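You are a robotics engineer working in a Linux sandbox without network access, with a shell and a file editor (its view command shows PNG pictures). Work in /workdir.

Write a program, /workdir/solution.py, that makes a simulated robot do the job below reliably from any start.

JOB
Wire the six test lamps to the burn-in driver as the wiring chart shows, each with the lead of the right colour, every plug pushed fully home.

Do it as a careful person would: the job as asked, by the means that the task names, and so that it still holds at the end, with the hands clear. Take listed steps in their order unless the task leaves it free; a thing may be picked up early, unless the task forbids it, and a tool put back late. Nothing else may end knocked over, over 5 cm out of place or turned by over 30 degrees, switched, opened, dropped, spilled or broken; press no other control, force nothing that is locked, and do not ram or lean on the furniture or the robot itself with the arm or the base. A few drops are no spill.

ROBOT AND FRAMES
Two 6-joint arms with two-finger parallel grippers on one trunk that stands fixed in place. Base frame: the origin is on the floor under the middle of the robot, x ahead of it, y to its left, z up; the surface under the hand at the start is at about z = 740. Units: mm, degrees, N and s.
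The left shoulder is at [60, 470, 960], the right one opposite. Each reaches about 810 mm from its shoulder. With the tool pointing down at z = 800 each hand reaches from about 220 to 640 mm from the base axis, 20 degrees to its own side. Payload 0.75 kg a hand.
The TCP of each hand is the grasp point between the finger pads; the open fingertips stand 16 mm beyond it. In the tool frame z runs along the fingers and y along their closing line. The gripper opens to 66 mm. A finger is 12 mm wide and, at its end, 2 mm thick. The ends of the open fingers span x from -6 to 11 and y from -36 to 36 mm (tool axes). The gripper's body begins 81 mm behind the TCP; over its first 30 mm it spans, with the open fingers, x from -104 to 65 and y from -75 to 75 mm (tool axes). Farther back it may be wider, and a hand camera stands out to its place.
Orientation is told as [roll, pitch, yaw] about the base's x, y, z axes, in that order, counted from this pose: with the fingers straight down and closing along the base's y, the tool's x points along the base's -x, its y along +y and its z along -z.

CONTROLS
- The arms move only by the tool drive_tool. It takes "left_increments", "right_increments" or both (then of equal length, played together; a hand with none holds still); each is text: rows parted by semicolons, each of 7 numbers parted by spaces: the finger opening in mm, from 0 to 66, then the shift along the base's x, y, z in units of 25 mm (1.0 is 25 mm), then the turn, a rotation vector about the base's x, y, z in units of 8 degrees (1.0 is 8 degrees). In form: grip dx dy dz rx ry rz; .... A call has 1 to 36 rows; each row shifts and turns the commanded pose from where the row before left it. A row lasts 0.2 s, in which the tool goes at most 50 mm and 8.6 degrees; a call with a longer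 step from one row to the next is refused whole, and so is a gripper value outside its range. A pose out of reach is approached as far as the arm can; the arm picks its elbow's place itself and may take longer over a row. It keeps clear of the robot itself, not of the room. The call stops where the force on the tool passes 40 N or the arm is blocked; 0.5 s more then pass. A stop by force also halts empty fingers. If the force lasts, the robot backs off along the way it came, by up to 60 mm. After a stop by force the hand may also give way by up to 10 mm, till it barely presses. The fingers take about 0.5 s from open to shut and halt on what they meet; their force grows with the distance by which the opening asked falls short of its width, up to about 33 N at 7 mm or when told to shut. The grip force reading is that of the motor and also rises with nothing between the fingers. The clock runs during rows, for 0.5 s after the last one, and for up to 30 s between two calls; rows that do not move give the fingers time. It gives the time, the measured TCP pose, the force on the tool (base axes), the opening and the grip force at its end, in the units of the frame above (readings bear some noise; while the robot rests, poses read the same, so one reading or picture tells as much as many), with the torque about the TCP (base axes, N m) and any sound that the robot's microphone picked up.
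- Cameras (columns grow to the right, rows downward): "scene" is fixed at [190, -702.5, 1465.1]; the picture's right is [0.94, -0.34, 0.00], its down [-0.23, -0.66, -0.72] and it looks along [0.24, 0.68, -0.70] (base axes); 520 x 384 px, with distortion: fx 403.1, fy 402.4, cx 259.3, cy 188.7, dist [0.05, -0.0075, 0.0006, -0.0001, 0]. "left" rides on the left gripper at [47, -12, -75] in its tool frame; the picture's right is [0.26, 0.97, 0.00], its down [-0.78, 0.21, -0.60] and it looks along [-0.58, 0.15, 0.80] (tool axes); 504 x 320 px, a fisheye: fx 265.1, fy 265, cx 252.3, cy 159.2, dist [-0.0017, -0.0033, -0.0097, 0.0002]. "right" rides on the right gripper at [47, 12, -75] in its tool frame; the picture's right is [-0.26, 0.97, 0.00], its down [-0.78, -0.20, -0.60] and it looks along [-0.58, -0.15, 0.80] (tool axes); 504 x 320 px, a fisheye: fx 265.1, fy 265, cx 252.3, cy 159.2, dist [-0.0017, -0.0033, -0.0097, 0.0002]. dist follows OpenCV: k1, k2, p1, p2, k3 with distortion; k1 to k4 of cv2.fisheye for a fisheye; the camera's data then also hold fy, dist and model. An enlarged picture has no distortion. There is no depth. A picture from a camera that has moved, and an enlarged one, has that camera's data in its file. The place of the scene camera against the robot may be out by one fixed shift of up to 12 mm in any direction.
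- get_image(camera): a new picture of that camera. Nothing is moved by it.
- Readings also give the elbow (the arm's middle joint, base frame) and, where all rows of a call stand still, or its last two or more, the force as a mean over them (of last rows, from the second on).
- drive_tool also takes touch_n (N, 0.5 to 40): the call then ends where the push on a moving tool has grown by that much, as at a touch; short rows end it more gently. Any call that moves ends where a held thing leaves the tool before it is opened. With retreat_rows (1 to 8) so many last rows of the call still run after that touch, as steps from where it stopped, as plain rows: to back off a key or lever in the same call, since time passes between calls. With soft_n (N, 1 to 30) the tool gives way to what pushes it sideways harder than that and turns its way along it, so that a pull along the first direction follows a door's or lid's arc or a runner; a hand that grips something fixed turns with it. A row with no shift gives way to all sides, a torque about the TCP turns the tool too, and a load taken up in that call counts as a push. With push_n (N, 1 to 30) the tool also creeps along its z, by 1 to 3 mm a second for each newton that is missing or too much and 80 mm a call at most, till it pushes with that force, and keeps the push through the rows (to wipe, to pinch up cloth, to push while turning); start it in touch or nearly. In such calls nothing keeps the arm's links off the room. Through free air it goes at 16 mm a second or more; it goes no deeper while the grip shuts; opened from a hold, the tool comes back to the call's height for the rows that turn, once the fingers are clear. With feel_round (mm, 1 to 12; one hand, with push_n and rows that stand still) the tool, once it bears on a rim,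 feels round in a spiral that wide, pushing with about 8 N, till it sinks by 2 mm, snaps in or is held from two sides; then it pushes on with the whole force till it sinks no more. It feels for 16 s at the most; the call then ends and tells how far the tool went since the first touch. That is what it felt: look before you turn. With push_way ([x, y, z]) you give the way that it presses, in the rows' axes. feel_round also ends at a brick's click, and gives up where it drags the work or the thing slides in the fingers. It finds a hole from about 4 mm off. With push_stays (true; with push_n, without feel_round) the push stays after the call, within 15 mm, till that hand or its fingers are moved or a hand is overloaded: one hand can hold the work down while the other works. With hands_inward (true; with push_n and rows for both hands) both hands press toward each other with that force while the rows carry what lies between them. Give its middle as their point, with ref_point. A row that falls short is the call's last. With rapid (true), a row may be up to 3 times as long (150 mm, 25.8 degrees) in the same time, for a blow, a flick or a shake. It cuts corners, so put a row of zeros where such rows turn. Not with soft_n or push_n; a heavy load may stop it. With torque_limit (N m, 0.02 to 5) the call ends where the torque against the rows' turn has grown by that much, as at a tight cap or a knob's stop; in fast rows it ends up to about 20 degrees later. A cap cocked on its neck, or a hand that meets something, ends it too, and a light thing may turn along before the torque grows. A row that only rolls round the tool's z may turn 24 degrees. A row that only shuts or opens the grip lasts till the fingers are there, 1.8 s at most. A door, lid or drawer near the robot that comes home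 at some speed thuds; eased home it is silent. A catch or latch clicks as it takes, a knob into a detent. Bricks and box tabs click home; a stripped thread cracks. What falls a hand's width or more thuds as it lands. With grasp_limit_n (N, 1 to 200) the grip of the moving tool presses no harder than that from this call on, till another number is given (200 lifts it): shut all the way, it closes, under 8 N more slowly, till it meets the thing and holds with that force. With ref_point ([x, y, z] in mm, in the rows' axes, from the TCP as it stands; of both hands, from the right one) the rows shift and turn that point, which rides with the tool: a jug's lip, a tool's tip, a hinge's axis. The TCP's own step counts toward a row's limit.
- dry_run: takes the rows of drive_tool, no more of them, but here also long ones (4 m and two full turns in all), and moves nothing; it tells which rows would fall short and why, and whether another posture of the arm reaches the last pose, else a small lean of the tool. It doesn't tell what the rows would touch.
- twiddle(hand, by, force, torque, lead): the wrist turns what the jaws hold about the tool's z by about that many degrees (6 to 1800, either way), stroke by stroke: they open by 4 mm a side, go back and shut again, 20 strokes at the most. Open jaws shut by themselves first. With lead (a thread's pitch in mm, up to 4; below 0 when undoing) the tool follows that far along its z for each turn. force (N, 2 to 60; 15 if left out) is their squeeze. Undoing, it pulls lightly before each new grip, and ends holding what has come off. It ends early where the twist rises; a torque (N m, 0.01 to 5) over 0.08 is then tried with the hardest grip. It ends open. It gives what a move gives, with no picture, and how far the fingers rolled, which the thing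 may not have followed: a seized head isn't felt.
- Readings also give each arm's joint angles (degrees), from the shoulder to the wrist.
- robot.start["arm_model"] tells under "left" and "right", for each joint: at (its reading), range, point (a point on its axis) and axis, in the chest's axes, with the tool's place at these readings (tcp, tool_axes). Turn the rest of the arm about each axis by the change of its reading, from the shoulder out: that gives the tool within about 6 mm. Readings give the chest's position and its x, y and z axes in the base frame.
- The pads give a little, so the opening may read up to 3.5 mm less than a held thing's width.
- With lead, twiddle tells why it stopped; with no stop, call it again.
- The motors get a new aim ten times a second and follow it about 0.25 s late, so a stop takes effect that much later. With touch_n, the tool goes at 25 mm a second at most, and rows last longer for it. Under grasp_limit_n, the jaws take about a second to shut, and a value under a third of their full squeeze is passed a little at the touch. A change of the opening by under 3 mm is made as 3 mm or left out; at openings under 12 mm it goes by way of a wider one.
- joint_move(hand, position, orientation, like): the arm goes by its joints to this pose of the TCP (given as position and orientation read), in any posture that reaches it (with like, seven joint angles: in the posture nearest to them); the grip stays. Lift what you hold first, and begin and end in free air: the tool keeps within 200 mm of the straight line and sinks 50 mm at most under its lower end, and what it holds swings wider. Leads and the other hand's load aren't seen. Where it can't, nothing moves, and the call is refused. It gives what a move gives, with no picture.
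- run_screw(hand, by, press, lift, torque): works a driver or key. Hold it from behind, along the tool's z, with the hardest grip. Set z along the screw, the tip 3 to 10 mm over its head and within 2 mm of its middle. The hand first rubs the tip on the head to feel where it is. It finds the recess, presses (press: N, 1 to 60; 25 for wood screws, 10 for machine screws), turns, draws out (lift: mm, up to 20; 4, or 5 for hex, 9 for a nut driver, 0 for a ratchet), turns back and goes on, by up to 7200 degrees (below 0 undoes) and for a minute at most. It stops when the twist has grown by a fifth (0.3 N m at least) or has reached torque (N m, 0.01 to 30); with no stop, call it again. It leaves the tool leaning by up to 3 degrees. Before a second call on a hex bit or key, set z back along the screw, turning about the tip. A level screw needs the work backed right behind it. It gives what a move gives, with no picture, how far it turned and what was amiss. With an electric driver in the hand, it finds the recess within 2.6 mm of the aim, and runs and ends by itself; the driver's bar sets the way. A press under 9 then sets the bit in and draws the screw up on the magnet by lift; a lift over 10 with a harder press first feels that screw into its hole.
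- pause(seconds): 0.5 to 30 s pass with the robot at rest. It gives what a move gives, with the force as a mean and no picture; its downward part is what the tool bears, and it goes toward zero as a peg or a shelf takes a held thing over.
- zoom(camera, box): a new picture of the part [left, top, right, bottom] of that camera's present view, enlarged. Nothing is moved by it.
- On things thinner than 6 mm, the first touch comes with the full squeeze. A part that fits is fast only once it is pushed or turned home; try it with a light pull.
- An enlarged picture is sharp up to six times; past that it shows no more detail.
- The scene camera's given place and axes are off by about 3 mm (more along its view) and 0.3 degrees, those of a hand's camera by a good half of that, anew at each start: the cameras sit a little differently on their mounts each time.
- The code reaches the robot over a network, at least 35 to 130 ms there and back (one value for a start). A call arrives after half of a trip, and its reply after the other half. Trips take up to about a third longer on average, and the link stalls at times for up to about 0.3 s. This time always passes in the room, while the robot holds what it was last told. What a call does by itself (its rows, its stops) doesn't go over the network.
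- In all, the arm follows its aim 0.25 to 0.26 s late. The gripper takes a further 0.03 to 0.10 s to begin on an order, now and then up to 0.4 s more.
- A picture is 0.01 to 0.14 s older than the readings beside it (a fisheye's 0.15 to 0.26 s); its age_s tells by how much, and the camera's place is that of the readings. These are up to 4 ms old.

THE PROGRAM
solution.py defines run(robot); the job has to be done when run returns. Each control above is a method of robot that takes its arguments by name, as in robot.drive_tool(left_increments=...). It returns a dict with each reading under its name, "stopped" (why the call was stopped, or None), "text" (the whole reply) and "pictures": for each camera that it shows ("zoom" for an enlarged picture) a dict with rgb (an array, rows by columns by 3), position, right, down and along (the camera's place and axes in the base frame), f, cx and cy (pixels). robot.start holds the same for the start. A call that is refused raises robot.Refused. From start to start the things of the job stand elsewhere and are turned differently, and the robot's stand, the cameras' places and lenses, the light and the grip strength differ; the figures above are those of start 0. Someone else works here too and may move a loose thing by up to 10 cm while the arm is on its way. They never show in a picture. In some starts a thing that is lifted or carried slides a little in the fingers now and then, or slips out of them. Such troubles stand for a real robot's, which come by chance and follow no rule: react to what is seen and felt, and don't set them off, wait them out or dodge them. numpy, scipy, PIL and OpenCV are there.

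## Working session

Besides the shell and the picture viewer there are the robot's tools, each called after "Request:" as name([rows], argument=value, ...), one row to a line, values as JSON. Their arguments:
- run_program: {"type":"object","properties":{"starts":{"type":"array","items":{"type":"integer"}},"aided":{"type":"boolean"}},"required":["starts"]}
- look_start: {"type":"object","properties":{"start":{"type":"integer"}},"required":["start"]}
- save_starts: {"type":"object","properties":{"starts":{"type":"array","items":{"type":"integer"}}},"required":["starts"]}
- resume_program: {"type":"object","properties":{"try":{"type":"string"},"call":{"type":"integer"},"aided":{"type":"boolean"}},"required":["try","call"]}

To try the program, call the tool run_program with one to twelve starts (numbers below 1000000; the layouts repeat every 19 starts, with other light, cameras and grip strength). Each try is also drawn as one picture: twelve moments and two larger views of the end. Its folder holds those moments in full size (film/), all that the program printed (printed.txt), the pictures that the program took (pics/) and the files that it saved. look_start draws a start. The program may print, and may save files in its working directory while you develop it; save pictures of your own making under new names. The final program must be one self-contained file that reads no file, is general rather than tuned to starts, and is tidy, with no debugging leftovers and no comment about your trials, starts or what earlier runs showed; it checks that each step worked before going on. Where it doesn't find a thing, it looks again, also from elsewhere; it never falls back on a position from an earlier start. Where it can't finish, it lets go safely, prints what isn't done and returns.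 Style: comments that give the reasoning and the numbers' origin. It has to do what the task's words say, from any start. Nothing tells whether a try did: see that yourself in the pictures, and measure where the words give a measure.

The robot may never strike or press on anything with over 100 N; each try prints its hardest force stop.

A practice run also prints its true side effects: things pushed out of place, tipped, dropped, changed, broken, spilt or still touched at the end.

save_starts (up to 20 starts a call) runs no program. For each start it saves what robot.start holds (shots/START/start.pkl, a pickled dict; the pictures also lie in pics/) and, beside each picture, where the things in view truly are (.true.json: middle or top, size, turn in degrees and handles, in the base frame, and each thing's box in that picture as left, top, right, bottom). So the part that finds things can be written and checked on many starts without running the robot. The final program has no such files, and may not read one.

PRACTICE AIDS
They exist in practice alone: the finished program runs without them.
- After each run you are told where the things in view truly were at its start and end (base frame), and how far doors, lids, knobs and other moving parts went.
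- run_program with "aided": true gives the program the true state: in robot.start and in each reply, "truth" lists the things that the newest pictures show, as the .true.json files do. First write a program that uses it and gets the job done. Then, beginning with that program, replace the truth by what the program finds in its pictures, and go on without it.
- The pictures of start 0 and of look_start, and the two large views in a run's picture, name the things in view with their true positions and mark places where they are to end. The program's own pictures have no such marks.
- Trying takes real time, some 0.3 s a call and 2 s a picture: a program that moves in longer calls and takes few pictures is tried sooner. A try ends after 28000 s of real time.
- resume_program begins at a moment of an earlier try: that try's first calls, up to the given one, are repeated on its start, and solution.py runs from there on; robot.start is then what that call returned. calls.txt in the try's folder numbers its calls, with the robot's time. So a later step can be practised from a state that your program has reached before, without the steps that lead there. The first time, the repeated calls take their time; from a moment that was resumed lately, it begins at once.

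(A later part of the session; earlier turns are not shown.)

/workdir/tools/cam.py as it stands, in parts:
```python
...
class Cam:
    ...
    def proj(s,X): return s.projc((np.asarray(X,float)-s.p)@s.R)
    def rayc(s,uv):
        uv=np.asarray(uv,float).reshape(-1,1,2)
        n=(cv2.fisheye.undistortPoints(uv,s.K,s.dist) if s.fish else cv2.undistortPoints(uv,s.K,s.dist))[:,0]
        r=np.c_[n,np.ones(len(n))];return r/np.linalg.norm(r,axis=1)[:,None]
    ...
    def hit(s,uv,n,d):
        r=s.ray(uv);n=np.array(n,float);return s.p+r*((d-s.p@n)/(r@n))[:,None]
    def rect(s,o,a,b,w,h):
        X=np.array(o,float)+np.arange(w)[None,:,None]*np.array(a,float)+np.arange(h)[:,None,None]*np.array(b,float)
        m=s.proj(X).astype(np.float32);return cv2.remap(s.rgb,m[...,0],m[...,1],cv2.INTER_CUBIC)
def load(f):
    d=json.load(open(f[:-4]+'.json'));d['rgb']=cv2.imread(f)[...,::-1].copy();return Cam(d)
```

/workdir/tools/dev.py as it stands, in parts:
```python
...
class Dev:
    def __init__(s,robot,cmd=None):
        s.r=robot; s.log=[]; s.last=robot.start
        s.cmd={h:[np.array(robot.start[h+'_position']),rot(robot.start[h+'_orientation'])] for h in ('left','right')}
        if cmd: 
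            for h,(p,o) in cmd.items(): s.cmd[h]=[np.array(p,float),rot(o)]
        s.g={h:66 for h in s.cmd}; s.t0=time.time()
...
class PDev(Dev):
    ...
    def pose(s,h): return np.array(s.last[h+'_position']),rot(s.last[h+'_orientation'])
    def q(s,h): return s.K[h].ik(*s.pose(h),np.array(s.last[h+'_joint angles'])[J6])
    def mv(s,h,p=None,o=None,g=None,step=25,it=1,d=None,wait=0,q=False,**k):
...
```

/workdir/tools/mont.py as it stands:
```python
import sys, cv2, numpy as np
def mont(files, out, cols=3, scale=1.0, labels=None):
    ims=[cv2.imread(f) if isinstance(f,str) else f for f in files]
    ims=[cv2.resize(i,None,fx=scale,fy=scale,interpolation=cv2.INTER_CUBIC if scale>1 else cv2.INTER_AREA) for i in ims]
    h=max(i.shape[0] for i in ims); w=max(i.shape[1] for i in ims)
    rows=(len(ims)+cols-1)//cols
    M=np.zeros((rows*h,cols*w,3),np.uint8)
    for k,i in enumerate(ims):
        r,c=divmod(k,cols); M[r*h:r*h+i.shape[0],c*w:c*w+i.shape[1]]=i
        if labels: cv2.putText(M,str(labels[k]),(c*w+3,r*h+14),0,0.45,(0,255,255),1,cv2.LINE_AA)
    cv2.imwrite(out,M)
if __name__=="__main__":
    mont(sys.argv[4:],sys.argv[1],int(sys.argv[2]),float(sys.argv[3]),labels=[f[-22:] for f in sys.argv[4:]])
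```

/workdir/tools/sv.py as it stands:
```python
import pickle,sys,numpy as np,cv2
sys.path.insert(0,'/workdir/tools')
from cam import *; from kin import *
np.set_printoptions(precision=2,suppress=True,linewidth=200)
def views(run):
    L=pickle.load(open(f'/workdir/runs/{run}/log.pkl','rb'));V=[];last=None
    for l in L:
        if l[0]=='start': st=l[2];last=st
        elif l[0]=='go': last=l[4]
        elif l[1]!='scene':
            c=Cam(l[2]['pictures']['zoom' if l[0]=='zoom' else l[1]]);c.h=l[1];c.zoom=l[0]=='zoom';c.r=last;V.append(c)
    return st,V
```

View /workdir/tmp/a.png

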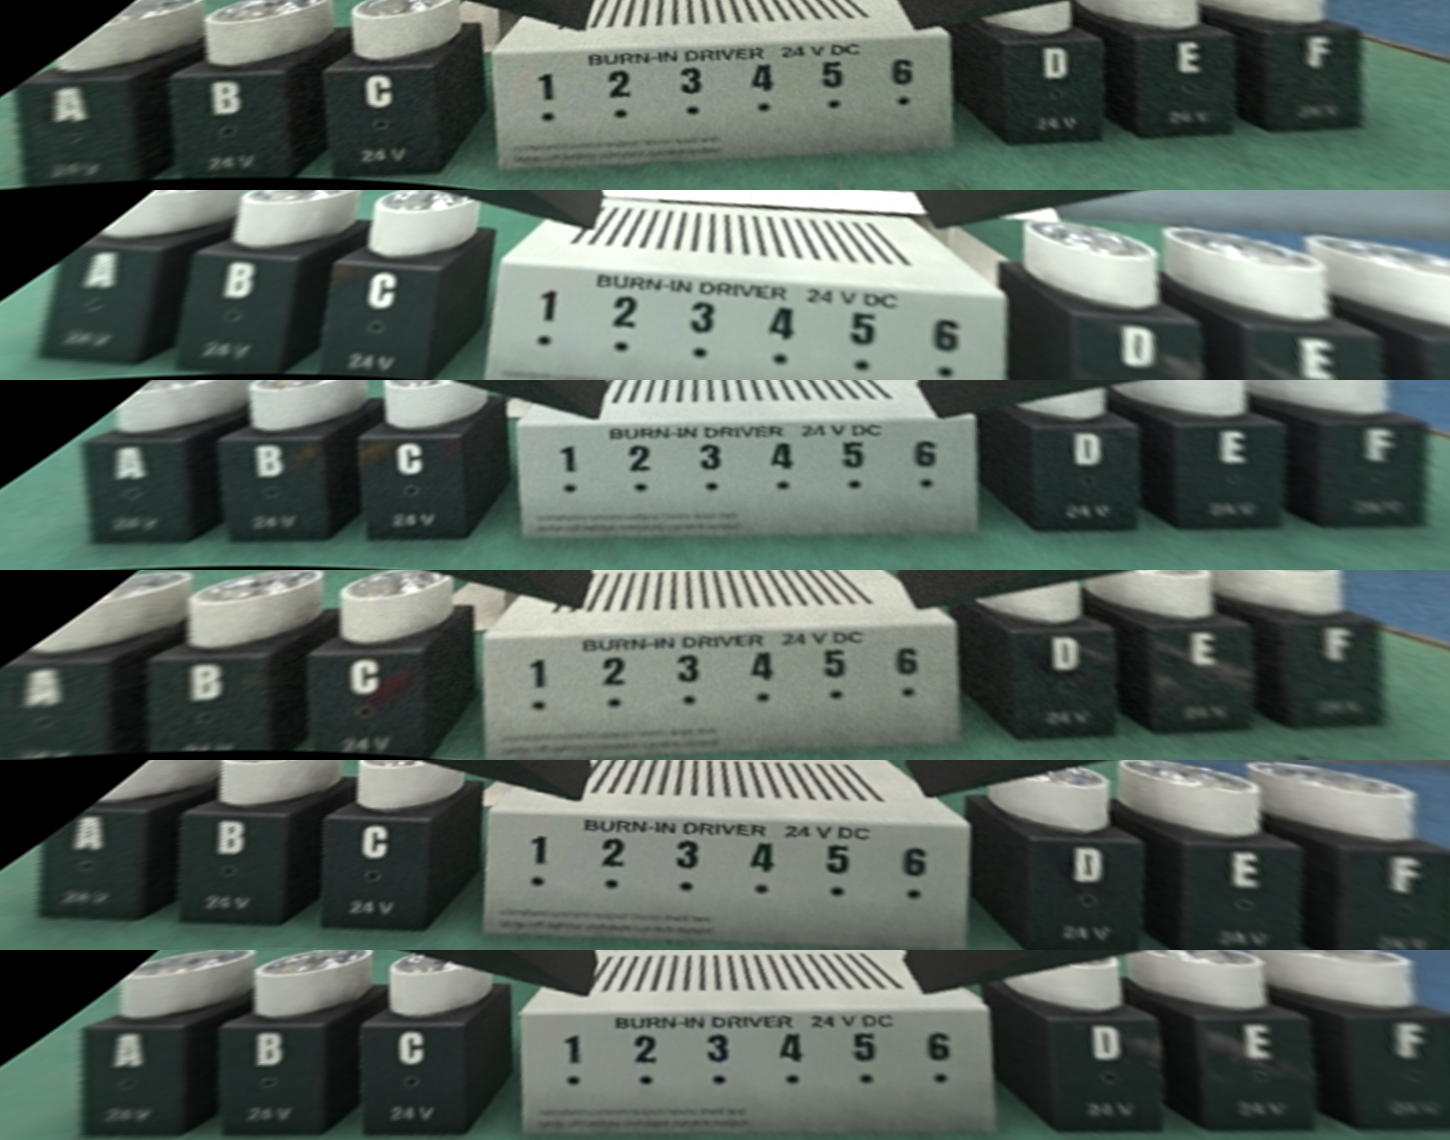

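```bash
cd /workdir; cat > tools/ba1.py <<'E'
import sys; sys.path.insert(0,'/workdir/tools')
from sv import *
from scipy.optimize import least_squares
N='ABC123456DEF'
def gray(a): return cv2.cvtColor(a,cv2.COLOR_RGB2GRAY).astype(np.float32)
st,V=views('018_start16')
px=[128,269,411,574,646,718,790,864,938,1106,1258,1408];py=[1050,1050,1050,1050,1049,1049,1048,1048,1047,1044,1042,1041]
T={}
for n,u,v in zip(N,px,py):
    y=350-.55*u;z=880-.8*(v-950)
    T[n]=gray(V[0].rect([532,y+11,z+14],[0,-.5,0],[0,0,-.5],45,57))
def detect(c):
    g=gray(c.rect([532,420,900],[0,-.5,0],[0,0,-.5],1900,440));out={}
    for sc in (.8,.87,.93,1,1.07,1.15):
        gs=cv2.resize(g,None,fx=sc,fy=sc)
        for n in N:
            m=cv2.matchTemplate(gs,T[n],cv2.TM_CCOEFF_NORMED);_,s,_,(u,v)=cv2.minMaxLoc(m)
            if s>out.get(n,(0,))[0]: out[n]=(s,sc,np.array([532,420-.5*((u+22.5)/sc-.5),900-.5*((v+28.5)/sc-.5)]))
    return {n:(s,sc,c.proj(X)) for n,(s,sc,X) in out.items() if s>.8 and not any(o[0]>s and np.linalg.norm(o[2]-X)<15 for o in out.values())}
R={}
for s in (0,1,4,8,13,16):
    st,V=views(f'018_start{s}');R[s]=[detect(c) for c in V]
    print(s,[''.join(d) for d in R[s]])
pickle.dump((T,R),open('/workdir/tmp/det1.pkl','wb'))
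E
time python3 tools/ba1.py
```

```text
0 ['ABC123456DEF', 'ABC123456DEF', 'A123F', '2345E', '345', '1234D', 'B23456EF', '1456D', 'AB123456DEF', 'ABC123456DEF', 'B456F', 'A3456', '456DF', '56D', '6D', '6D', 'A56DE', 'A56D', 'A6DE', 'AD', '14DEF', '2356DE', 'ABC5E', 'DEF', 'E', 'EF', 'ABC3EF', 'A6DEF', 'A34DEF', 'ADE', 'DEF', 'DEF', '36DEF', '3456EF', '12345DE', 'ABC123456DEF', 'ABC123456DEF', 'A12', 'A1235', 'ABC123456DEF', 'A1235E', 'ABC123456DEF', 'C12', 'C13F', 'ABC123456DEF', 'BC1345', 'ABC1256F', 'BC12', 'ABC123456DEF', 'ABC123456DEF', 'ABC123456DEF', 'ABC123456DEF', 'ABC123456DEF', 'ABC123456DEF', 'ABC123456DEF', 'AB35F', 'ABC123456DEF', 'ABC123456DEF', 'AB235F', 'A2346DE', 'ABC123456DEF', 'ABC123456DEF', 'A5F', 'ABE', 'ABC4', 'BC124']
1 ['ABC123456DEF', 'ABC123456DEF', 'AB126', '1236D', 'ABC123456DEF', 'C12346E', '345F', 'AB2345D', 'A456', 'AB23456DE', 'B3456F', 'C3456DEF', 'AC12345DEF', 'B56DF', '6D', '236DE', '2456D', 'B6DF', 'DEF', 'BE', 'B356F', 'B46DEF', 'ADEF', 'DEF', 'D', 'ABC123456DEF', 'B5E', 'ABEF', 'AEF', 'AB', 'ABEF', 'B134EF', '6DE', '3456D', '12345F', 'ABC123456DEF', 'ABC123456DEF', '12346DF', 'ABC123456DEF', 'ABC123456DEF', 'B1234DE', 'ABC123456DEF', 'C156', 'ABC123456DEF', 'ABC123456DEF', 'AC15', 'BC1D', 'BC456EF', 'AC3F', 'ABC123456DEF', 'ABC123456DEF', 'ABC5F', 'BC26F', 'AB123EF', 'ABC123456DEF', 'ABC56EF', 'AB1F', 'AB12356F', 'AB1234F', 'A234DEF', 'AEF', 'AB3F', 'ABF', 'ABC4F', 'BC13F', 'AC123']
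4 ['ABC123456DEF', 'ABC123456DEF', 'A12346DEF', 'AB123456DEF', 'ABC123456DEF', '3456D', 'AB123456D', '3456F', '2456DF', 'ABC123456DEF', 'A2345E', 'C12456E', 'ABC123456DEF', '26DE', 'ABC123456DEF', '356D', '45DE', '6DF', '156DEF', 'F', 'DE', 'DEF', 'DEF', 'B2EF', 'ADEF', '24DEF', 'AB146DE', '456DEF', 'BC246EF', 'ABC123456DEF', 'BDEF', '3DEF', '6DF', '13456EF', 'BC12345DEF', 'ABC123456DEF', 'ABC123456DEF', 'A234DEF', '12345D', 'AB12356DEF', 'B1235', 'C12', 'B1234EF', 'AC126', 'ABC123456DEF', 'AC16', 'AC124F', 'C1DEF', 'C15F', 'ABC23456DEF', 'BCF', 'AB2346DE', 'ABEF', 'AB123456E', 'ABC123456DEF', 'BC46F', 'AB3DF', 'ABF', 'AB456E', 'AB123456DEF', 'AB245DF', 'AB', 'ABC5', 'ABC24F', 'BC1F', 'AC12']
8 ['ABC123456DEF', 'ABC123456DEF', '1234DEF', 'AB123456DEF', 'AB23456DE', '12345', '13456F', '3456F', '456', 'ABC123456DEF', '456F', '1456F', 'AB123456DEF', 'ABC23456EF', 'ABC123456DEF', '56D', 'B34DF', 'DEF', '36DEF', 'D', 'CDEF', '2DEF', 'DE', 'A126DEF', 'AC123456DE', '5DEF', 'ABEF', 'ADEF', 'ABEF', 'ABF', 'BEF', 'DEF', '6DE', '3456DEF', 'C12345DEF', 'ABC123456DF', 'ABC123456DEF', 'ABC123456DEF', '12346DE', 'ABC123456DEF', 'BC1234F', 'AB1235', 'C123E', 'C1', 'ABC123456DEF', 'ABC12346DEF', 'AC12', 'BC46', 'CF', 'ABC123456DEF', 'ABC6', 'ABC1F', 'ABC12EF', 'ABC135EF', 'A346DE', 'AB23DEF', 'BF', 'AB1E', 'AB1EF', 'ABF', 'A12F', 'AB4', 'AC15F', 'AB14F', 'BC', 'AC12F']
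13 ['ABC123456DEF', 'ABC123456DEF', 'B126', 'C12345E', 'ABC123456DEF', 'ABC123456DEF', 'ABC12345DEF', '2345EF', 'AB2456E', 'B45D', 'AC23456E', '56D', 'AB23456DE', '456DF', '56', '6DE', '456D', 'CDE', '1256DEF', 'DF', 'ABC36DF', 'A14DE', '6DEF', 'BEF', '3EF', '4DEF', 'B6EF', 'B5EF', '1DEF', 'B36E', 'B3EF', '1DEF', 'A56DEF', 'A3456', '12345F', 'ABC123456DEF', 'ABC123456DEF', 'BC2345', 'A123D', 'ABC123456DEF', 'B123456DF', 'BC123456DEF', 'B1234', 'C1', 'ABC123456DEF', 'AC12', 'C12F', 'CD', 'C5', 'ABC123456DEF', 'C126DEF', 'C156DEF', 'BCF', 'ABC136EF', 'ABC123456DEF', 'AC1DEF', 'ABC123456DEF', 'ABC12', 'ABC123456DEF', 'ABC123456DEF', 'ABC123456DEF', 'AB24F', 'AB26F', 'AC1456DEF', 'ABC1256DE', 'ABC12346EF']
16 ['ABC123456DEF', 'ABC123456DEF', '12345EF', 'C12345', '2345', '1234D', '3456F', 'AB123456DEF', 'A3456', 'ABC123456DEF', '456DF', '13456DF', 'B56F', '23456D', '', 'A6DF', '46DE', '1246DF', '26DEF', 'A2346DE', '36DEF', 'DEF', 'AB2356DEF', 'ADEF', 'BDE', 'BEF', 'AB14EF', 'B2EF', 'B6EF', 'BF', 'B2EF', 'DEF', '6DF', 'A3456E', '12345DF', 'ABC123456DEF', 'ABC123456DEF', 'C23456F', '12345EF', 'AB123456DEF', 'ABC123456DEF', '12345DE', 'AC12', 'C1236', 'C12', 'B1235', 'BCF', 'AC123EF', 'BC', 'ABC123456DEF', 'ABC123456DEF', 'BC123456DF', 'ABC126EF', 'ABC123456DEF', 'ABC123456DEF', 'ABC123456DEF', 'ABC12346F', 'ABC123456DE', 'BC123456DEF', 'ABC123456DEF', 'ABC16F', 'ABC123456DEF', 'ABC12EF', 'BC1234F', 'C123456D', '123456D']
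real	3m54.816s
user	3m51.501s
sys	0m6.296s
```

```bash
cd /workdir; cat runs/018_start1/pics/007_right.json; echo; cat > tools/ba2.py <<'E'
import sys; sys.path.insert(0,'/workdir/tools')
from sv import *
from scipy.optimize import least_squares
N='ABC123456DEF'
def gray(a): return cv2.cvtColor(a,cv2.COLOR_RGB2GRAY).astype(np.float32)
def fkv(K,Q):
    n=len(Q);R=np.tile(np.eye(3),(n,1,1));t=np.zeros((n,3));ax=[];pt=[]
    for j in range(6):
        a,p=K.A[j],K.P[j];ax.append(R@a);pt.append(R@p+t)
        Rj=Rot.from_rotvec(np.radians(Q[:,j]-K.q0[j])[:,None]*a).as_matrix()
        t=t+np.einsum('nij,nj->ni',R,p-Rj@p);R=R@Rj
    return R@K.t+t,R@K.R,np.array(ax),np.array(pt)
def grav(K,Q):
    p,R,ax,pt=fkv(K,Q);g=np.array([0,0,-9.81e-3]);tau=np.zeros((len(Q),6))
    M=[(2,(pt[1]+pt[2])/2,1.5),(3,(pt[2]+pt[4])/2,1.5),(6,p-100*R[:,:,2],1.)]
    for k,c,m in M:
        for j in range(k): tau[:,j]+=m*np.einsum('ni,ni->n',ax[j],np.cross(c-pt[j],g))
    return tau
def prep(s):
    st,V=views(f'018_start{s}');K={h:Kin(st,h) for h in('left','right')}
    for c in V:
        c.tp=np.array(c.r[c.h+'_position']);c.tR=rot(c.r[c.h+'_orientation'])
        c.q=K[c.h].ik(c.tp,c.tR,np.array(c.r[c.h+'_joint angles'])[J6]);c.p0=c.p.copy();c.R0=c.R.copy()
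        c.mp=c.tR.T@(c.p-c.tp);c.mR=c.tR.T@c.R;c.tau=grav(K[c.h],c.q[None])[0];c.g=gray(c.rgb)
    return st,V,K
def poses(V,K,A):
    P=np.zeros((len(V),3));RR=np.zeros((len(V),3,3))
    for h,a in zip(('left','right'),A):
        I=[i for i,c in enumerate(V) if c.h==h];Q=np.array([V[i].q+a[:6]+a[6:12]*V[i].tau for i in I])
        p,R,_,_=fkv(K[h],Q)
        P[I]=p+np.einsum('nij,nj->ni',R,np.array([V[i].mp for i in I])+a[12:15])+a[18:21];RR[I]=R@Rot.from_rotvec(a[15:18],degrees=True).as_matrix()@np.array([V[i].mR for i in I])
    return P,RR
SIG=np.r_[[2]*6,[.3]*6,[1.5]*3,[.2]*3,[.01]*3]
def solve(V,K,obs,X,A,sig=SIG):
    vi=np.array([o[0] for o in obs]);li=np.array([o[1] for o in obs]);ry=np.array([V[o[0]].rayc(o[2])[0] for o in obs]);n=len(X)
    def f(x):
        X=x[:3*n].reshape(-1,3);A=x[3*n:].reshape(2,-1);P,R=poses(V,K,A)
        d=np.einsum('nji,nj->ni',R[vi],X[li]-P[vi]);d/=np.linalg.norm(d,axis=1)[:,None]
        e=(d-ry)*265;m=np.linalg.norm(e,axis=1,keepdims=True);f.m=m[:,0];e=e/(1+m*m/4)**.25
        return np.r_[e.ravel(),(A/sig).ravel()*.5]
    r=least_squares(f,np.r_[X.ravel(),A.ravel()],method='lm',max_nfev=1500);f(r.x)
    X=r.x[:3*n].reshape(-1,3);A=r.x[3*n:].reshape(2,-1);P,R=poses(V,K,A)
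    for c,p,r_ in zip(V,P,R): c.p=p;c.R=r_
    return X,A,f.m
def patch(c,X,u,w,h,res=.5):
    G=X+(np.arange(w)-(w-1)/2)[None,:,None]*res*u+(np.arange(h)-(h-1)/2)[:,None,None]*np.array([0,0,-res])
    if ((X-c.p)@c.R)[2]<20: return None
    m=c.proj(G).astype(np.float32);a,b=c.proj(X);H,W=c.g.shape
    if not(10<a<W-10 and 10<b<H-10): return None
    return cv2.remap(c.g,m[...,0],m[...,1],cv2.INTER_CUBIC,borderMode=cv2.BORDER_REFLECT)
def peak(m):
    _,s,_,(a,b)=cv2.minMaxLoc(m[1:-1,1:-1]);a+=1;b+=1
    f=lambda l,c,r:.5*(l-r)/min(l+r-2*c,-1e-9)
    return s,a+f(*m[b,a-1:a+2])-(m.shape[1]-1)/2,b+f(*m[b-1:b+2,a])-(m.shape[0]-1)/2
def guided(V,X,T,rad,thr):
    u=X[8]-X[3];u[2]=0;u/=np.linalg.norm(u);obs=[]
    for i,c in enumerate(V):
        for k,n in enumerate(N):
            h,w=T[n].shape;g=patch(c,X[k],u,w+4*rad,h+4*rad)
            if g is None or g.std()<8: continue
            d=X[k]-c.p
            if d[0]/np.linalg.norm(d)<.35: continue
            s,a,b=peak(cv2.matchTemplate(g+np.random.randn(*g.shape).astype(np.float32),T[n],cv2.TM_CCOEFF_NORMED))
            if s>thr: obs.append((i,k,c.proj(X[k]+a*.5*u-[0,0,b*.5])))
    return obs,u
if __name__=='__main__':
  T,R=pickle.load(open('/workdir/tmp/det1.pkl','rb'));out={}
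  for s in (0,1,4,8,13,16):
    st,V,K=prep(s)
    X=np.array([V[0].hit(R[s][0][n][2],[1,0,0],532)[0] for n in N]);A=np.zeros((2,len(SIG)))
    obs=[(i,N.index(n),d[2]) for i,D in enumerate(R[s]) for n,d in D.items() if d[0]<.995 and not V[i].zoom and 5<d[2][0]<499 and 5<d[2][1]<315 and np.linalg.norm(V[i].proj(X[N.index(n)])-d[2])<45]
    X,A,m=solve(V,K,obs,X,A)
    for rad in(8,3):
        obs,u=guided(V,X,T,rad,.85);X,A,m=solve(V,K,obs,X,A)
    print('start',s,len(obs),'res px',np.percentile(m,[50,90,99]),'yaw',np.degrees(np.arctan2(u[0],-u[1])));print(X.T);print(np.linalg.norm(np.diff(X,axis=0),axis=1));print(A[:,:18]);out[s]=(X,A,obs)
  pickle.dump(out,open('/workdir/tmp/ba2.pkl','wb'))
E
time python3 tools/ba2.py
```

```text
{"position": [377.8, 4.9, 898.9], "right": [-0.0788, 0.9881, 0.1321], "down": [0.6169, -0.0557, 0.7851], "along": [0.7831, 0.1433, -0.6051], "f": 265.1, "cx": 252.3, "cy": 159.2, "fy": 265.0, "dist": [-0.0017, -0.0033, -0.0097, 0.0002], "model": "fisheye", "age_s": 0.195}Traceback (most recent call last):
  File "/workdir/tools/ba2.py", line 72, in <module>
    X,A,m=solve(V,K,obs,X,A)
          ~~~~~^^^^^^^^^^^^^
  File "/workdir/tools/ba2.py", line 41, in solve
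    r=least_squares(f,np.r_[X.ravel(),A.ravel()],method='lm',max_nfev=1500);f(r.x)
    return func(*args, **kwargs)
    vector_fun = VectorFunction(
        fun_wrapped,
    ...<6 lines>...
        workers=workers
    )
    self._update_fun()
    ~~~~~~~~~~~~~~~~^^
    self.f = self.fun_wrapped(xp_copy(self.x))
             ~~~~~~~~~~~~~~~~^^^^^^^^^^^^^^^^^
    return np.atleast_1d(self.fun(x))
                         ~~~~~~~~^^^
    return self.f(x, *self.args, **self.kwargs)
           ~~~~~~^^^^^^^^^^^^^^^^^^^^^^^^^^^^^^
  File "/workdir/tools/ba2.py", line 38, in f
    d=np.einsum('nji,nj->ni',R[vi],X[li]-P[vi]);d/=np.linalg.norm(d,axis=1)[:,None]
                             ~^^^^
IndexError: arrays used as indices must be of integer (or boolean) type

real	0m0.539s
user	0m0.591s
sys	0m0.095s
```

```bash
cd /workdir; python3 - <<'E'
s=open('tools/ba1.py').read()
s=s.replace("1900,440));out={}","1900,440));out={};g+=np.random.randn(*g.shape).astype(np.float32)*3").replace("R[s]=[detect(c) for c in V]","R[s]=[detect(c) if i in (0,35,31,32,33,34,62,63,64,65) else {} for i,c in enumerate(V)]").replace("for d in R[s]])","for d in R[s] if d])")
open('tools/ba1.py','w').write(s)
E
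python3 tools/ba1.py; sed -i 's/for rad in(8,3)/for rad in(12,5,3)/' tools/ba2.py; time python3 tools/ba2.py
```

```text
0 ['ABC123456DEF', 'DEF', '6DEF', '3456EF', '12345DE', 'ABC123456D', 'AF', 'ABE', 'ABC4', 'BC124']
1 ['ABC123456DEF', 'BEF', '6DE', '3456D', '12345F', 'ABC123456DE', 'ABF', 'ABCF', 'BC1F', 'AC123']
4 ['ABC123456DEF', 'DEF', '6DF', '3456EF', '12345DEF', 'ABC123456E', 'ABC', 'ABCF', 'BCF', 'AC12']
8 ['ABC123456DEF', 'DEF', '6DE', '3456DEF', 'C12345DE', 'ABC123456DE', 'ACF', 'ABF', 'BC', 'AC12']
13 ['ABC123456DEF', 'DEF', '6DF', '3456', '12345F', 'ABC123456DE', 'ABF', 'AC456DEF', 'AC125DE', 'ABC1234EF']
16 ['ABC123456DEF', 'DEF', '6DF', 'A3456E', '12345DF', 'ABC123456DE', 'ABC12EF', 'BC1234F', 'C123456', '123456D']
start 0 212 res px [0.37 0.75 1.33] yaw 0.3590389536096057
[[ 526.14  527.58  527.96  529.33  529.52  530.01  530.25  530.56  530.58  531.07  532.39  532.31]
 [ 303.38  223.05  142.78   51.83   12.    -27.39  -66.57 -106.79 -146.57 -236.27 -317.08 -395.38]
 [ 807.63  807.18  807.27  806.73  807.64  807.5   808.27  808.22  809.15  811.44  812.26  812.72]]
[80.35 80.28 90.96 39.84 39.4  39.18 40.22 39.79 89.73 80.83 78.3 ]
[[-0.4  -0.72  1.43  0.11 -0.53  1.21  0.    0.02 -0.01 -0.22 -0.15 -0.    0.75  0.72 -0.35 -0.22 -0.05 -0.03]
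 [-0.09  0.5  -1.59  1.41  0.26  1.15  0.    0.    0.15  0.13 -0.06 -0.    0.31  0.87 -1.   -0.13 -0.07 -0.01]]
start 1 218 res px [0.28 0.64 1.04] yaw -0.8632653875209801
[[ 537.31  536.12  534.79  533.88  533.4   532.69  532.01  531.37  530.87  529.81  528.77  527.48]
 [ 290.93  210.59  130.46   39.62   -0.3   -39.94  -79.4  -119.69 -159.75 -249.98 -330.87 -409.34]
 [ 809.38  808.27  807.37  806.09  806.58  806.02  806.43  805.9   806.17  807.26  807.59  807.13]]
[80.36 80.14 90.85 39.92 39.65 39.47 40.3  40.07 90.23 80.9  78.49]
[[ 0.63  0.59 -0.36  0.99 -2.79  1.95  0.   -0.01  0.   -0.06 -0.23 -0.    0.64 -0.05 -0.39 -0.19  0.19 -0.02]
 [ 0.68  0.69 -0.27 -4.77  0.81 -0.82  0.   -0.01  0.01  0.1   0.09 -0.   -0.89  1.53  2.27  0.01  0.1  -0.03]]
start 4 207 res px [0.23 0.71 1.11] yaw 0.3497455155871512
[[ 532.62  533.2   534.03  534.6   534.72  535.07  535.5   535.56  535.82  536.5   536.76  537.51]
 [ 302.16  221.86  141.85   51.07   11.29  -28.17  -67.66 -107.83 -147.95 -238.32 -319.37 -398.47]
 [ 814.69  813.8   812.88  811.85  812.35  811.73  811.89  811.7   812.05  813.27  814.11  813.71]]
[80.31 80.02 90.79 39.78 39.47 39.5  40.17 40.13 90.37 81.06 79.11]
[[-1.4  -0.48  0.03  2.83 -0.05 -1.4   0.   -0.    0.01 -0.05 -0.16 -0.    0.26  0.38  1.   -0.07 -0.13  0.01]
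 [-0.67 -0.38 -0.17  2.3  -1.3  -1.64  0.    0.01 -0.04 -0.16 -0.17  0.    0.26  2.39  0.57  0.01 -0.1  -0.05]]
start 8 193 res px [0.21 0.52 0.91] yaw -0.12809054686204663
[[ 531.8   531.63  531.06  530.77  530.53  530.34  530.36  530.36  530.33  529.59  529.45  529.74]
 [ 298.92  218.65  138.55   47.63    7.84  -31.69  -71.1  -111.43 -151.55 -241.67 -322.54 -401.35]
 [ 809.35  808.54  807.94  807.08  807.76  807.42  807.71  807.36  807.75  809.6   810.21  809.82]]
[80.28 80.1  90.92 39.79 39.53 39.41 40.33 40.12 90.15 80.87 78.82]
[[ 0.92 -0.02  0.28 -2.04 -1.24  3.83  0.    0.01 -0.02 -0.05 -0.04 -0.    2.19 -0.48 -0.87 -0.14 -0.1  -0.04]
 [ 0.   -0.02 -0.05 -0.55  0.37  2.51  0.    0.01 -0.03  0.01  0.15  0.   -0.2   1.   -0.18  0.06 -0.01  0.01]]
start 13 213 res px [0.21 0.54 1.01] yaw -0.09764758699525045
[[ 530.69  530.32  529.69  529.31  529.24  529.24  529.13  529.03  528.97  528.36  528.03  527.55]
 [ 298.71  218.35  138.33   47.53    7.71  -31.95  -71.33 -111.61 -151.68 -241.86 -322.66 -401.17]
 [ 813.14  812.18  811.38  810.23  810.69  810.07  810.29  809.87  810.09  811.52  812.07  811.82]]
[80.37 80.02 90.81 39.82 39.67 39.39 40.28 40.07 90.19 80.81 78.51]
[[ 0.33 -0.   -0.16 -0.4  -0.16 -1.74  0.   -0.    0.03  0.13  0.01 -0.   -0.68  0.5   0.97 -0.2  -0.12  0.02]
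 [-0.01 -0.19  0.12 -0.45  0.68 -1.56  0.    0.01 -0.01 -0.15 -0.05  0.   -0.53  0.34  2.32 -0.05 -0.16 -0.02]]
start 16 272 res px [0.29 0.58 1.64] yaw 0.15248314430444104
[[ 535.08  535.4   535.47  535.39  535.29  535.32  535.5   535.88  535.95  535.95  536.22  536.48]
 [ 302.25  222.23  142.2    51.34   11.55  -28.    -67.32 -107.71 -147.71 -237.82 -318.79 -397.35]
 [ 812.18  811.01  810.12  809.16  809.79  809.32  809.61  809.05  809.33  810.92  811.58  811.16]]
[80.03 80.04 90.87 39.8  39.54 39.32 40.4  40.01 90.12 80.97 78.56]
[[ 0.64  0.15 -0.47 -2.33 -1.19 -0.79  0.    0.01  0.01  0.02  0.01  0.    0.53  0.86  1.86 -0.06 -0.21 -0.01]
 [ 0.59  0.04 -0.32 -1.07 -1.5   0.71  0.    0.   -0.01  0.06  0.1  -0.    0.11  1.49  0.75  0.11 -0.21 -0.01]]
real	0m15.135s
user	0m14.906s
sys	0m0.495s
```

```bash
cd /workdir; ls runs/00[5-9]_start0/pics/*zoom.png runs/01[0-7]_start0/pics/*zoom.png | tr '\n' ' '; cat runs/008_start0/calls.txt | cut -c1-100; python3 tools/mont.py tmp/a.png 3 1 $(ls runs/008_start0/pics/*zoom.png | head -2) $(ls runs/006_start0/pics/*zoom.png runs/005_start0/pics/*zoom.png | head -4)
```

```text
runs/005_start0/pics/021_zoom.png runs/006_start0/pics/018_zoom.png runs/006_start0/pics/021_zoom.png runs/006_start0/pics/024_zoom.png runs/006_start0/pics/027_zoom.png runs/006_start0/pics/031_zoom.png runs/006_start0/pics/032_zoom.png runs/006_start0/pics/035_zoom.png runs/006_start0/pics/037_zoom.png runs/006_start0/pics/041_zoom.png runs/006_start0/pics/046_zoom.png runs/006_start0/pics/048_zoom.png runs/007_start0/pics/049_zoom.png runs/007_start0/pics/053_zoom.png runs/007_start0/pics/054_zoom.png runs/007_start0/pics/058_zoom.png runs/007_start0/pics/059_zoom.png runs/007_start0/pics/062_zoom.png runs/007_start0/pics/063_zoom.png runs/007_start0/pics/066_zoom.png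 runs/007_start0/pics/067_zoom.png runs/007_start0/pics/070_zoom.png runs/007_start0/pics/071_zoom.png runs/007_start0/pics/075_zoom.png runs/007_start0/pics/076_zoom.png runs/008_start0/pics/015_zoom.png runs/008_start0/pics/016_zoom.png runs/008_start0/pics/019_zoom.png runs/008_start0/pics/020_zoom.png runs/008_start0/pics/024_zoom.png runs/008_start0/pics/025_zoom.png runs/008_start0/pics/028_zoom.png runs/008_start0/pics/029_zoom.png runs/008_start0/pics/032_zoom.png runs/008_start0/pics/033_zoom.png runs/008_start0/pics/037_zoom.png runs/008_start0/pics/038_zoom.png runs/010_start0/pics/021_zoom.png runs/010_start0/pics/024_zoom.png runs/010_start0/pics/029_zoom.png runs/010_start0/pics/033_zoom.png runs/010_start0/pics/037_zoom.png runs/010_start0/pics/041_zoom.png runs/010_start0/pics/046_zoom.png runs/010_start0/pics/050_zoom.png runs/010_start0/pics/054_zoom.png runs/010_start0/pics/059_zoom.png runs/010_start0/pics/063_zoom.png runs/010_start0/pics/067_zoom.png runs/010_start0/pics/071_zoom.png runs/010_start0/pics/076_zoom.png runs/010_start0/pics/080_zoom.png runs/010_start0/pics/084_zoom.png runs/011_start0/pics/022_zoom.png runs/011_start0/pics/026_zoom.png runs/011_start0/pics/029_zoom.png runs/011_start0/pics/033_zoom.png runs/011_start0/pics/036_zoom.png runs/011_start0/pics/039_zoom.png runs/012_start0/pics/022_zoom.png runs/012_start0/pics/026_zoom.png runs/012_start0/pics/029_zoom.png runs/012_start0/pics/033_zoom.png runs/012_start0/pics/036_zoom.png runs/012_start0/pics/040_zoom.png runs/012_start0/pics/043_zoom.png runs/012_start0/pics/047_zoom.png runs/012_start0/pics/050_zoom.png runs/012_start0/pics/053_zoom.png runs/012_start0/pics/056_zoom.png runs/013_start0/pics/022_zoom.png runs/013_start0/pics/026_zoom.png runs/013_start0/pics/030_zoom.png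 runs/013_start0/pics/033_zoom.png runs/013_start0/pics/036_zoom.png runs/013_start0/pics/039_zoom.png runs/013_start0/pics/043_zoom.png runs/013_start0/pics/046_zoom.png runs/013_start0/pics/049_zoom.png runs/013_start0/pics/053_zoom.png runs/014_start0/pics/022_zoom.png runs/014_start0/pics/027_zoom.png runs/014_start0/pics/031_zoom.png runs/014_start0/pics/034_zoom.png runs/014_start0/pics/038_zoom.png runs/014_start0/pics/041_zoom.png runs/014_start0/pics/044_zoom.png runs/014_start0/pics/048_zoom.png runs/014_start0/pics/051_zoom.png runs/014_start0/pics/055_zoom.png runs/016_start0/pics/022_zoom.png runs/017_start0/pics/022_zoom.png 1 1.8 s drive_tool
2 5.8 s drive_tool
3 8.7 s drive_tool
4 9.5 s drive_tool
5 10.3 s drive_tool
6 12.2 s drive_tool
7 13.8 s drive_tool
8 15.0 s drive_tool
9 16.7 s drive_tool
10 17.6 s drive_tool
11 17.7 s get_image
12 17.8 s zoom
13 17.9 s zoom
14 19.6 s drive_tool
15 19.7 s get_image
16 19.8 s zoom
17 19.9 s zoom
18 23.0 s drive_tool
19 23.1 s get_image
20 23.3 s zoom
21 23.4 s zoom
22 24.7 s drive_tool
23 24.8 s get_image
24 24.9 s zoom
25 25.0 s zoom
26 26.4 s drive_tool
27 26.5 s get_image
28 26.6 s zoom
29 26.8 s zoom
30 28.2 s drive_tool
31 28.3 s get_image
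32 28.4 s zoom
33 28.5 s zoom
```

View /workdir/tmp/a.png

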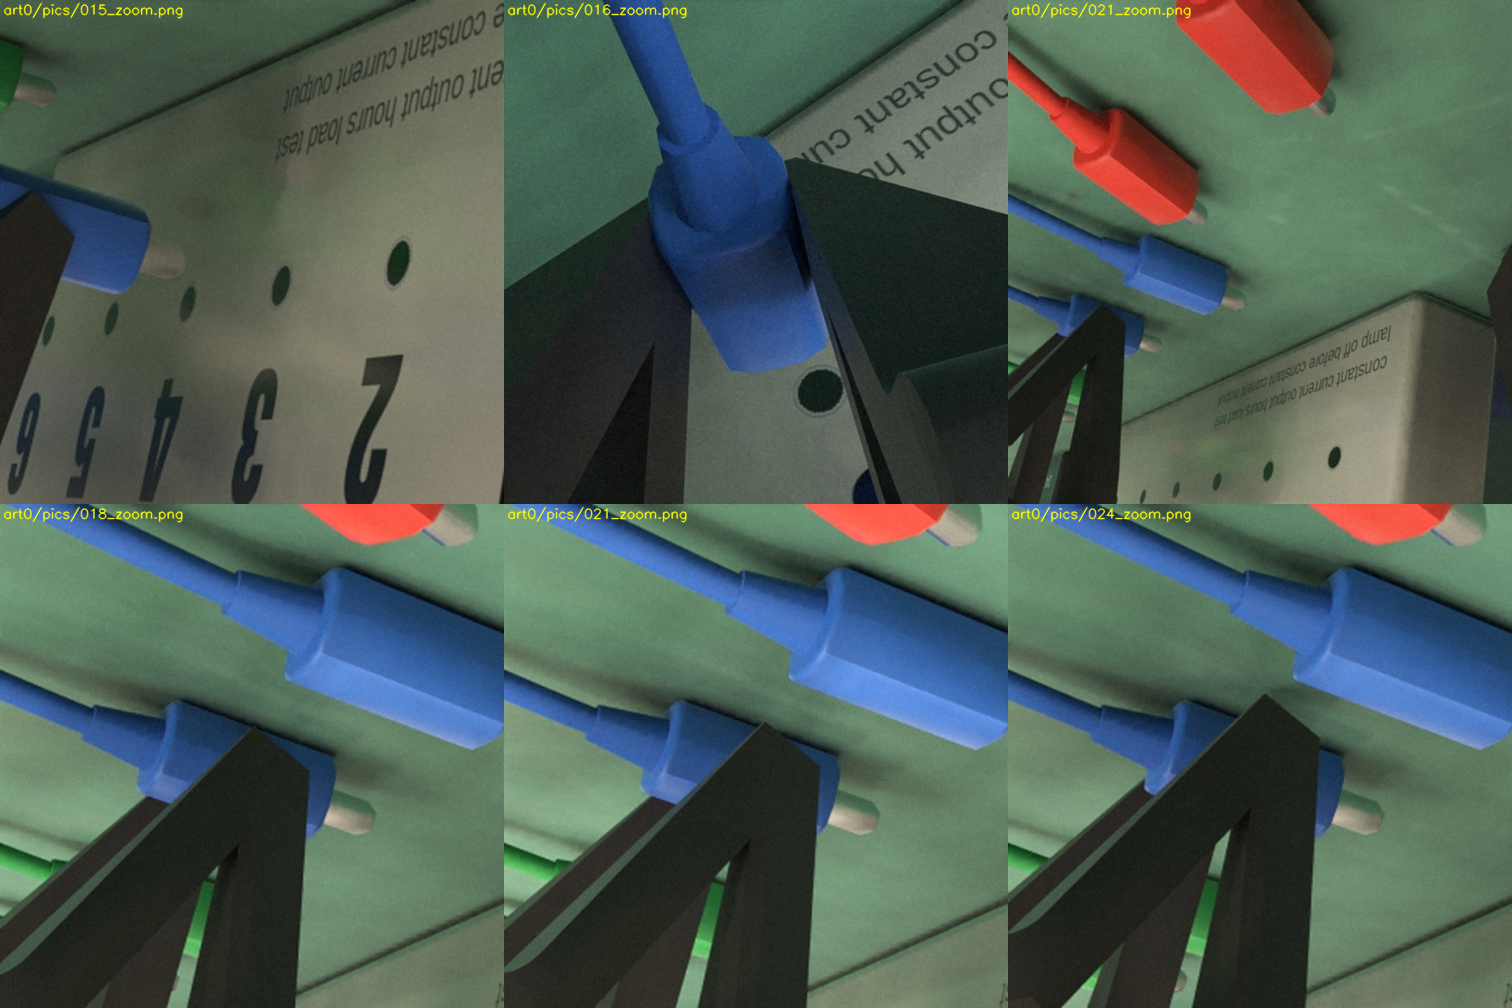

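```bash
cd /workdir; cat > tools/tk.py <<'E'
import sys; sys.path.insert(0,'/workdir/tools')
from ba2 import *
def data(s,h):
    L=pickle.load(open(f'/workdir/runs/018_start{s}/log.pkl','rb'));st=L[0][2];K=Kin(st,h)
    p0=np.array(st[h+'_position']);Ra=rot(st[h+'_orientation']);q=K.ik(p0,Ra,K.q0);D=[]
    for l in L:
        if l[0]!='go' or l[1]!=h: continue
        _,_,p,R,r=l;w=Rot.from_matrix(R@Ra.T).as_rotvec();path=[q]
        for t in np.linspace(.1,1,10): q=K.ik(p0+t*(p-p0),Rot.from_rotvec(w*t).as_matrix()@Ra,q);path.append(q)
        path=np.array(path);p0,Ra=p,R
        qm=K.ik(np.array(r[h+'_position']),rot(r[h+'_orientation']),np.array(r[h+'_joint angles'])[J6]);q=K.ik(p,R,qm)
        if 'reach' in r['text'] or abs(qm[4])<12 or abs(q-path[-1]).max()>1: continue
        d=np.diff(path,axis=0)[-6:];side=np.where((abs(np.sign(d).sum(0))==6)&(abs(d.sum(0))>[.5,2,1,.5,.7,.5]),np.sign(d[-1]),0)
        D.append((qm,q-qm,side,grav(K,qm[None])[0]))
    return st,[np.array(x) for x in zip(*D)]
if __name__=='__main__':
  R={j:[] for j in range(6)}
  for s in (0,1,4,8,13,16):
    for h in('left','right'):
        st,(Q,E,S,T)=data(s,h)
        for j in range(6):
            k=S[:,j]!=0;A=np.c_[np.ones(k.sum()),T[k,j]-T[:,j].mean(),S[k,j]];c=np.linalg.lstsq(A,E[k,j],rcond=1e-3)[0]
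            R[j].append([*c,(E[k,j]-A@c).std(),T[:,j].mean(),k.sum()])
  for j in R: print(j);print(np.array(R[j]).T)
  for h in('left','right'):print(st['arm_model'][h])
E
python3 tools/tk.py
```

```text
0
[[-8.05  0.21  0.82  0.11  0.25  0.07  0.27  0.19 -5.86  0.06  4.25 -0.09]
 [ 0.    0.    0.    0.    0.    0.    0.    0.    0.    0.    0.    0.  ]
 [-2.19  0.12 -0.42  0.12  0.17  0.14  0.13  0.11 -1.77  0.11 -0.23  0.06]
 [ 9.12  0.25  1.84  0.21  0.16  0.21  0.2   0.24  6.44  0.2   5.93  0.23]
 [ 0.    0.    0.    0.    0.    0.    0.    0.    0.    0.    0.    0.  ]
 [17.   29.   21.   28.   24.   29.   25.   28.   19.   27.   18.   25.  ]]
1
[[ 4.34  0.33  9.75  0.19  0.03  0.28  0.3   0.28  5.12  0.02  5.18  0.04]
 [-0.39 -0.    0.17 -0.09 -0.08 -0.05 -0.09 -0.07 -2.66 -0.16 -1.79 -0.05]
 [ 0.59  0.92  1.06  1.16  1.02  1.09  1.17  1.09  4.97  1.12  3.82  1.1 ]
 [ 4.87  0.39  3.53  0.26  0.19  0.44  0.2   0.29  5.25  0.25  5.27  0.4 ]
 [ 9.16 10.23  8.72 10.21 10.02 10.21 10.36 10.19  9.54 10.16  9.55 10.17]
 [14.   20.   17.   22.   20.   19.   20.   24.   16.   22.   18.   23.  ]]
2
[[-13.65  -1.27 -10.56  -1.05  -0.92  -1.02  -1.39  -1.29  -9.08  -0.75 -13.29  -1.29]
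 [  3.52  -1.29   3.44  -0.62  -0.39  -0.95  -0.29  -0.77   4.19  -0.29  14.93  -0.78]
 [  3.72   0.52   1.63   0.45   0.53   0.59   0.65   0.52   3.01   0.32   5.73   0.46]
 [  6.47   0.66   4.11   0.47   0.57   0.71   0.56   0.54   9.82   0.39  11.16   0.64]
 [  4.14   4.41   4.52   4.38   4.45   4.36   4.48   4.36   4.52   4.39   4.39   4.31]
 [ 17.    26.    24.    27.    23.    28.    27.    29.    19.    29.    20.    27.  ]]
3
[[  23.48   -0.53   -0.02   -0.21   -0.44   -0.5    -0.37   -0.62   28.37   -0.13  -40.03   -0.23]
 [ -13.73    3.61   31.4     3.52    2.6     2.1     3.72    3.1  -108.09    2.44  127.29    2.68]
 [ -17.52    0.21    1.14    0.34    0.37   -0.03    0.33    0.35    9.75    0.19    7.07   -0.  ]
 [  27.53    0.56    3.54    0.52    0.59    0.86    0.53    0.64   41.71    0.63   21.39    0.53]
 [   0.23    0.12    0.12    0.08    0.1     0.08    0.16    0.12    0.28    0.11   -0.03    0.12]
 [  13.     24.     18.     23.     21.     24.     21.     24.     16.     22.     16.     23.  ]]
4
[[ 8.51  0.6   6.13  0.44  0.46  0.23  0.79  0.53  8.82  0.32 -7.86  0.59]
 [ 4.99 -2.26  6.58  2.02  0.82  0.62  0.64 -0.06  6.05  0.43 19.76 -0.93]
 [ 7.3   0.08  0.89  0.37  0.33  0.42  0.4   0.25  8.18  0.12  3.57  0.25]
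 [ 6.93  0.63  2.79  0.54  0.6   0.68  0.58  0.66 12.82  0.39 14.68  0.54]
 [ 0.01  0.06  0.11  0.08  0.13  0.1   0.08  0.08  0.06  0.11  0.2   0.06]
 [16.   26.   20.   25.   21.   27.   25.   26.   18.   26.   18.   27.  ]]
5
[[-27.3    0.62   2.43   0.26   0.52   0.55   0.48   0.55 -14.86   0.18  30.31   0.2 ]
 [  0.    -0.    -0.    -0.     0.     0.     0.    -0.     0.     0.     0.     0.  ]
 [-23.54   0.08  -1.57  -0.04   0.2   -0.11  -0.02   0.18   4.19   0.09  -0.87  -0.07]
 [ 31.29   0.78   6.67   0.62   0.82   0.93   0.76   0.76  27.38   0.71  40.82   0.71]
 [ -0.     0.     0.     0.     0.    -0.     0.     0.     0.     0.    -0.    -0.  ]
 [ 17.    27.    24.    28.    27.    27.    27.    27.    20.    28.    20.    29.  ]]
{'at': [60.03, 13.63, 0.0, 70.42, 0.06, 96.73, 60.01], 'range': [[-175.0, 175.0], [-104.0, 70.0], [0.0, 0.0], [2.0, 178.0], [-175.0, 175.0], [-105.0, 126.0], [-175.0, 175.0]], 'point': [[60.0, 470.0, -48.0], [60.0, 470.0, 0.0], [60.0, 470.0, 0.0], [124.2, 358.6, 277.5], [223.6, 186.3, 298.3], [273.2, 100.1, 308.6], [272.5, 101.3, 203.9]], 'axis': [[0.0, 0.0, -1.0], [0.8663, 0.4995, 0.0], [0.0, 0.0, 0.0], [0.8663, 0.4995, 0.0], [-0.4968, 0.8617, -0.1037], [0.8664, 0.4994, -0.001], [0.0076, -0.0113, 0.9999]], 'slides': [False, False, False, False, False, False, False], 'tcp': [271.8, 102.4, 108.9], 'tool_axes': [[-1.0, -0.0004, 0.0068], [-0.0003, 0.9999, 0.0113], [-0.0068, 0.0113, -0.9999]]}
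{'at': [50.12, 6.46, 0.0, 80.53, -0.06, 93.64, 50.02], 'range': [[-175.0, 175.0], [-104.0, 70.0], [0.0, 0.0], [2.0, 178.0], [-175.0, 175.0], [-105.0, 126.0], [-175.0, 175.0]], 'point': [[60.0, -470.0, -48.1], [60.0, -470.0, 0.0], [60.0, -470.0, 0.0], [119.6, -398.7, 291.4], [247.7, -245.4, 301.9], [311.7, -168.8, 307.1], [311.0, -169.8, 202.4]], 'axis': [[0.0, 0.0, 1.0], [-0.7674, 0.6412, 0.0], [0.0, 0.0, 0.0], [-0.7674, 0.6412, 0.0], [0.6403, 0.7663, 0.0524], [-0.7673, 0.6413, -0.0011], [-0.0063, -0.0092, -0.9999]], 'slides': [False, False, False, False, False, False, False], 'tcp': [310.5, -170.6, 107.4], 'tool_axes': [[-1.0, -0.0008, 0.0055], [-0.0009, 1.0, -0.0092], [-0.0055, -0.0092, -0.9999]]}
```

```bash
cd /workdir; cat > tools/tk2.py <<'E'
import sys; sys.path.insert(0,'/workdir/tools')
from tk import *
for s,h in [(s,'right') for s in (0,1,4,8,13,16)]+[(4,'left'),(8,'left')]:
    st,(Q,E,S,T)=data(s,h);K=Kin(st,h);A=[];b=[];jj=[]
    for q,e,sd,t in zip(Q,E,S,T):
        Ji=np.degrees(np.linalg.inv(K.fk(q,True)[2]))*np.r_[1,1,1,[np.pi/180]*3]
        for j in range(6):
            if sd[j]: I=np.eye(6)[j];A.append(np.r_[-Ji[j],I*sd[j],(I*t[j])[1:5]]);b.append(e[j]);jj.append(j)
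    A=np.array(A);b=np.array(b);jj=np.array(jj);c=np.linalg.lstsq(A,b,rcond=1e-6)[0];r=b-A@c
    print(s,h[0],st[h+'_position'],st[h+'_orientation'],'off',c[:6],'WD',c[6:12],'sag',c[12:],'res',np.array([r[jj==j].std() for j in range(6)]))
E
python3 tools/tk2.py
```

```text
0 r [334.7, -114.7, 993.5] [-0.7, 0.5, 0.1] off [-4.4  -3.14  3.09  0.57  0.11  0.14] WD [0.2  0.93 0.4  0.16 0.16 0.06] sag [-0.11  0.12  1.25 -0.24] res [0.2  0.26 0.26 0.48 0.32 0.45]
1 r [371.7, -190.8, 994.9] [-0.4, 0.7, 0.1] off [-0.67 -0.62  6.25  0.65 -0.55  0.02] WD [0.17 1.13 0.45 0.24 0.33 0.23] sag [-0.1  -0.05  0.82  1.51] res [0.14 0.18 0.2  0.44 0.25 0.44]
4 r [333.0, -121.6, 994.0] [-0.6, 0.4, -0.1] off [ 0.18  0.85  9.24  0.98 -0.85  0.35] WD [0.17 1.1  0.48 0.09 0.18 0.16] sag [-0.12 -0.06 -0.24 -0.66] res [0.14 0.18 0.19 0.57 0.19 0.54]
8 r [270.9, -103.4, 1064.4] [-0.7, 0.5, 0.1] off [-0.76 -0.56  8.75  1.04 -0.68  0.12] WD [0.17 1.11 0.45 0.22 0.24 0.24] sag [-0.14 -0.06 -0.37 -0.09] res [0.12 0.2  0.23 0.48 0.23 0.45]
13 r [372.7, -189.1, 1015.5] [-0.6, 0.5, 0.2] off [ 2.45  1.25 10.68  0.97 -1.21  0.08] WD [0.13 1.17 0.41 0.06 0.21 0.07] sag [-0.14 -0.12 -1.18  0.07] res [0.15 0.17 0.23 0.44 0.26 0.47]
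16 r [310.4, -170.6, 1067.5] [-0.5, 0.3, 0.0] off [-4.91 -2.02  2.29  0.3  -0.08  0.3 ] WD [0.13 1.06 0.35 0.05 0.21 0.11] sag [-0.12  0.09  0.78 -0.48] res [0.26 0.27 0.31 0.39 0.27 0.46]
4 l [326.7, 137.8, 1033.3] [0.6, 0.4, -0.1] off [ 0.27  0.3   6.74 -0.82 -0.48 -0.3 ] WD [0.21 1.04 0.49 0.32 0.3  0.31] sag [-0.11 -0.09 -0.08  0.45] res [0.13 0.15 0.23 0.36 0.25 0.5 ]
8 l [275.3, 91.3, 1064.3] [0.7, 0.4, -0.1] off [-0.77  1.46  7.5  -0.9  -0.49 -0.26] WD [0.17 1.15 0.52 0.25 0.35 0.16] sag [-0.11 -0.08  0.22  1.2 ] res [0.13 0.16 0.16 0.28 0.22 0.4 ]
```

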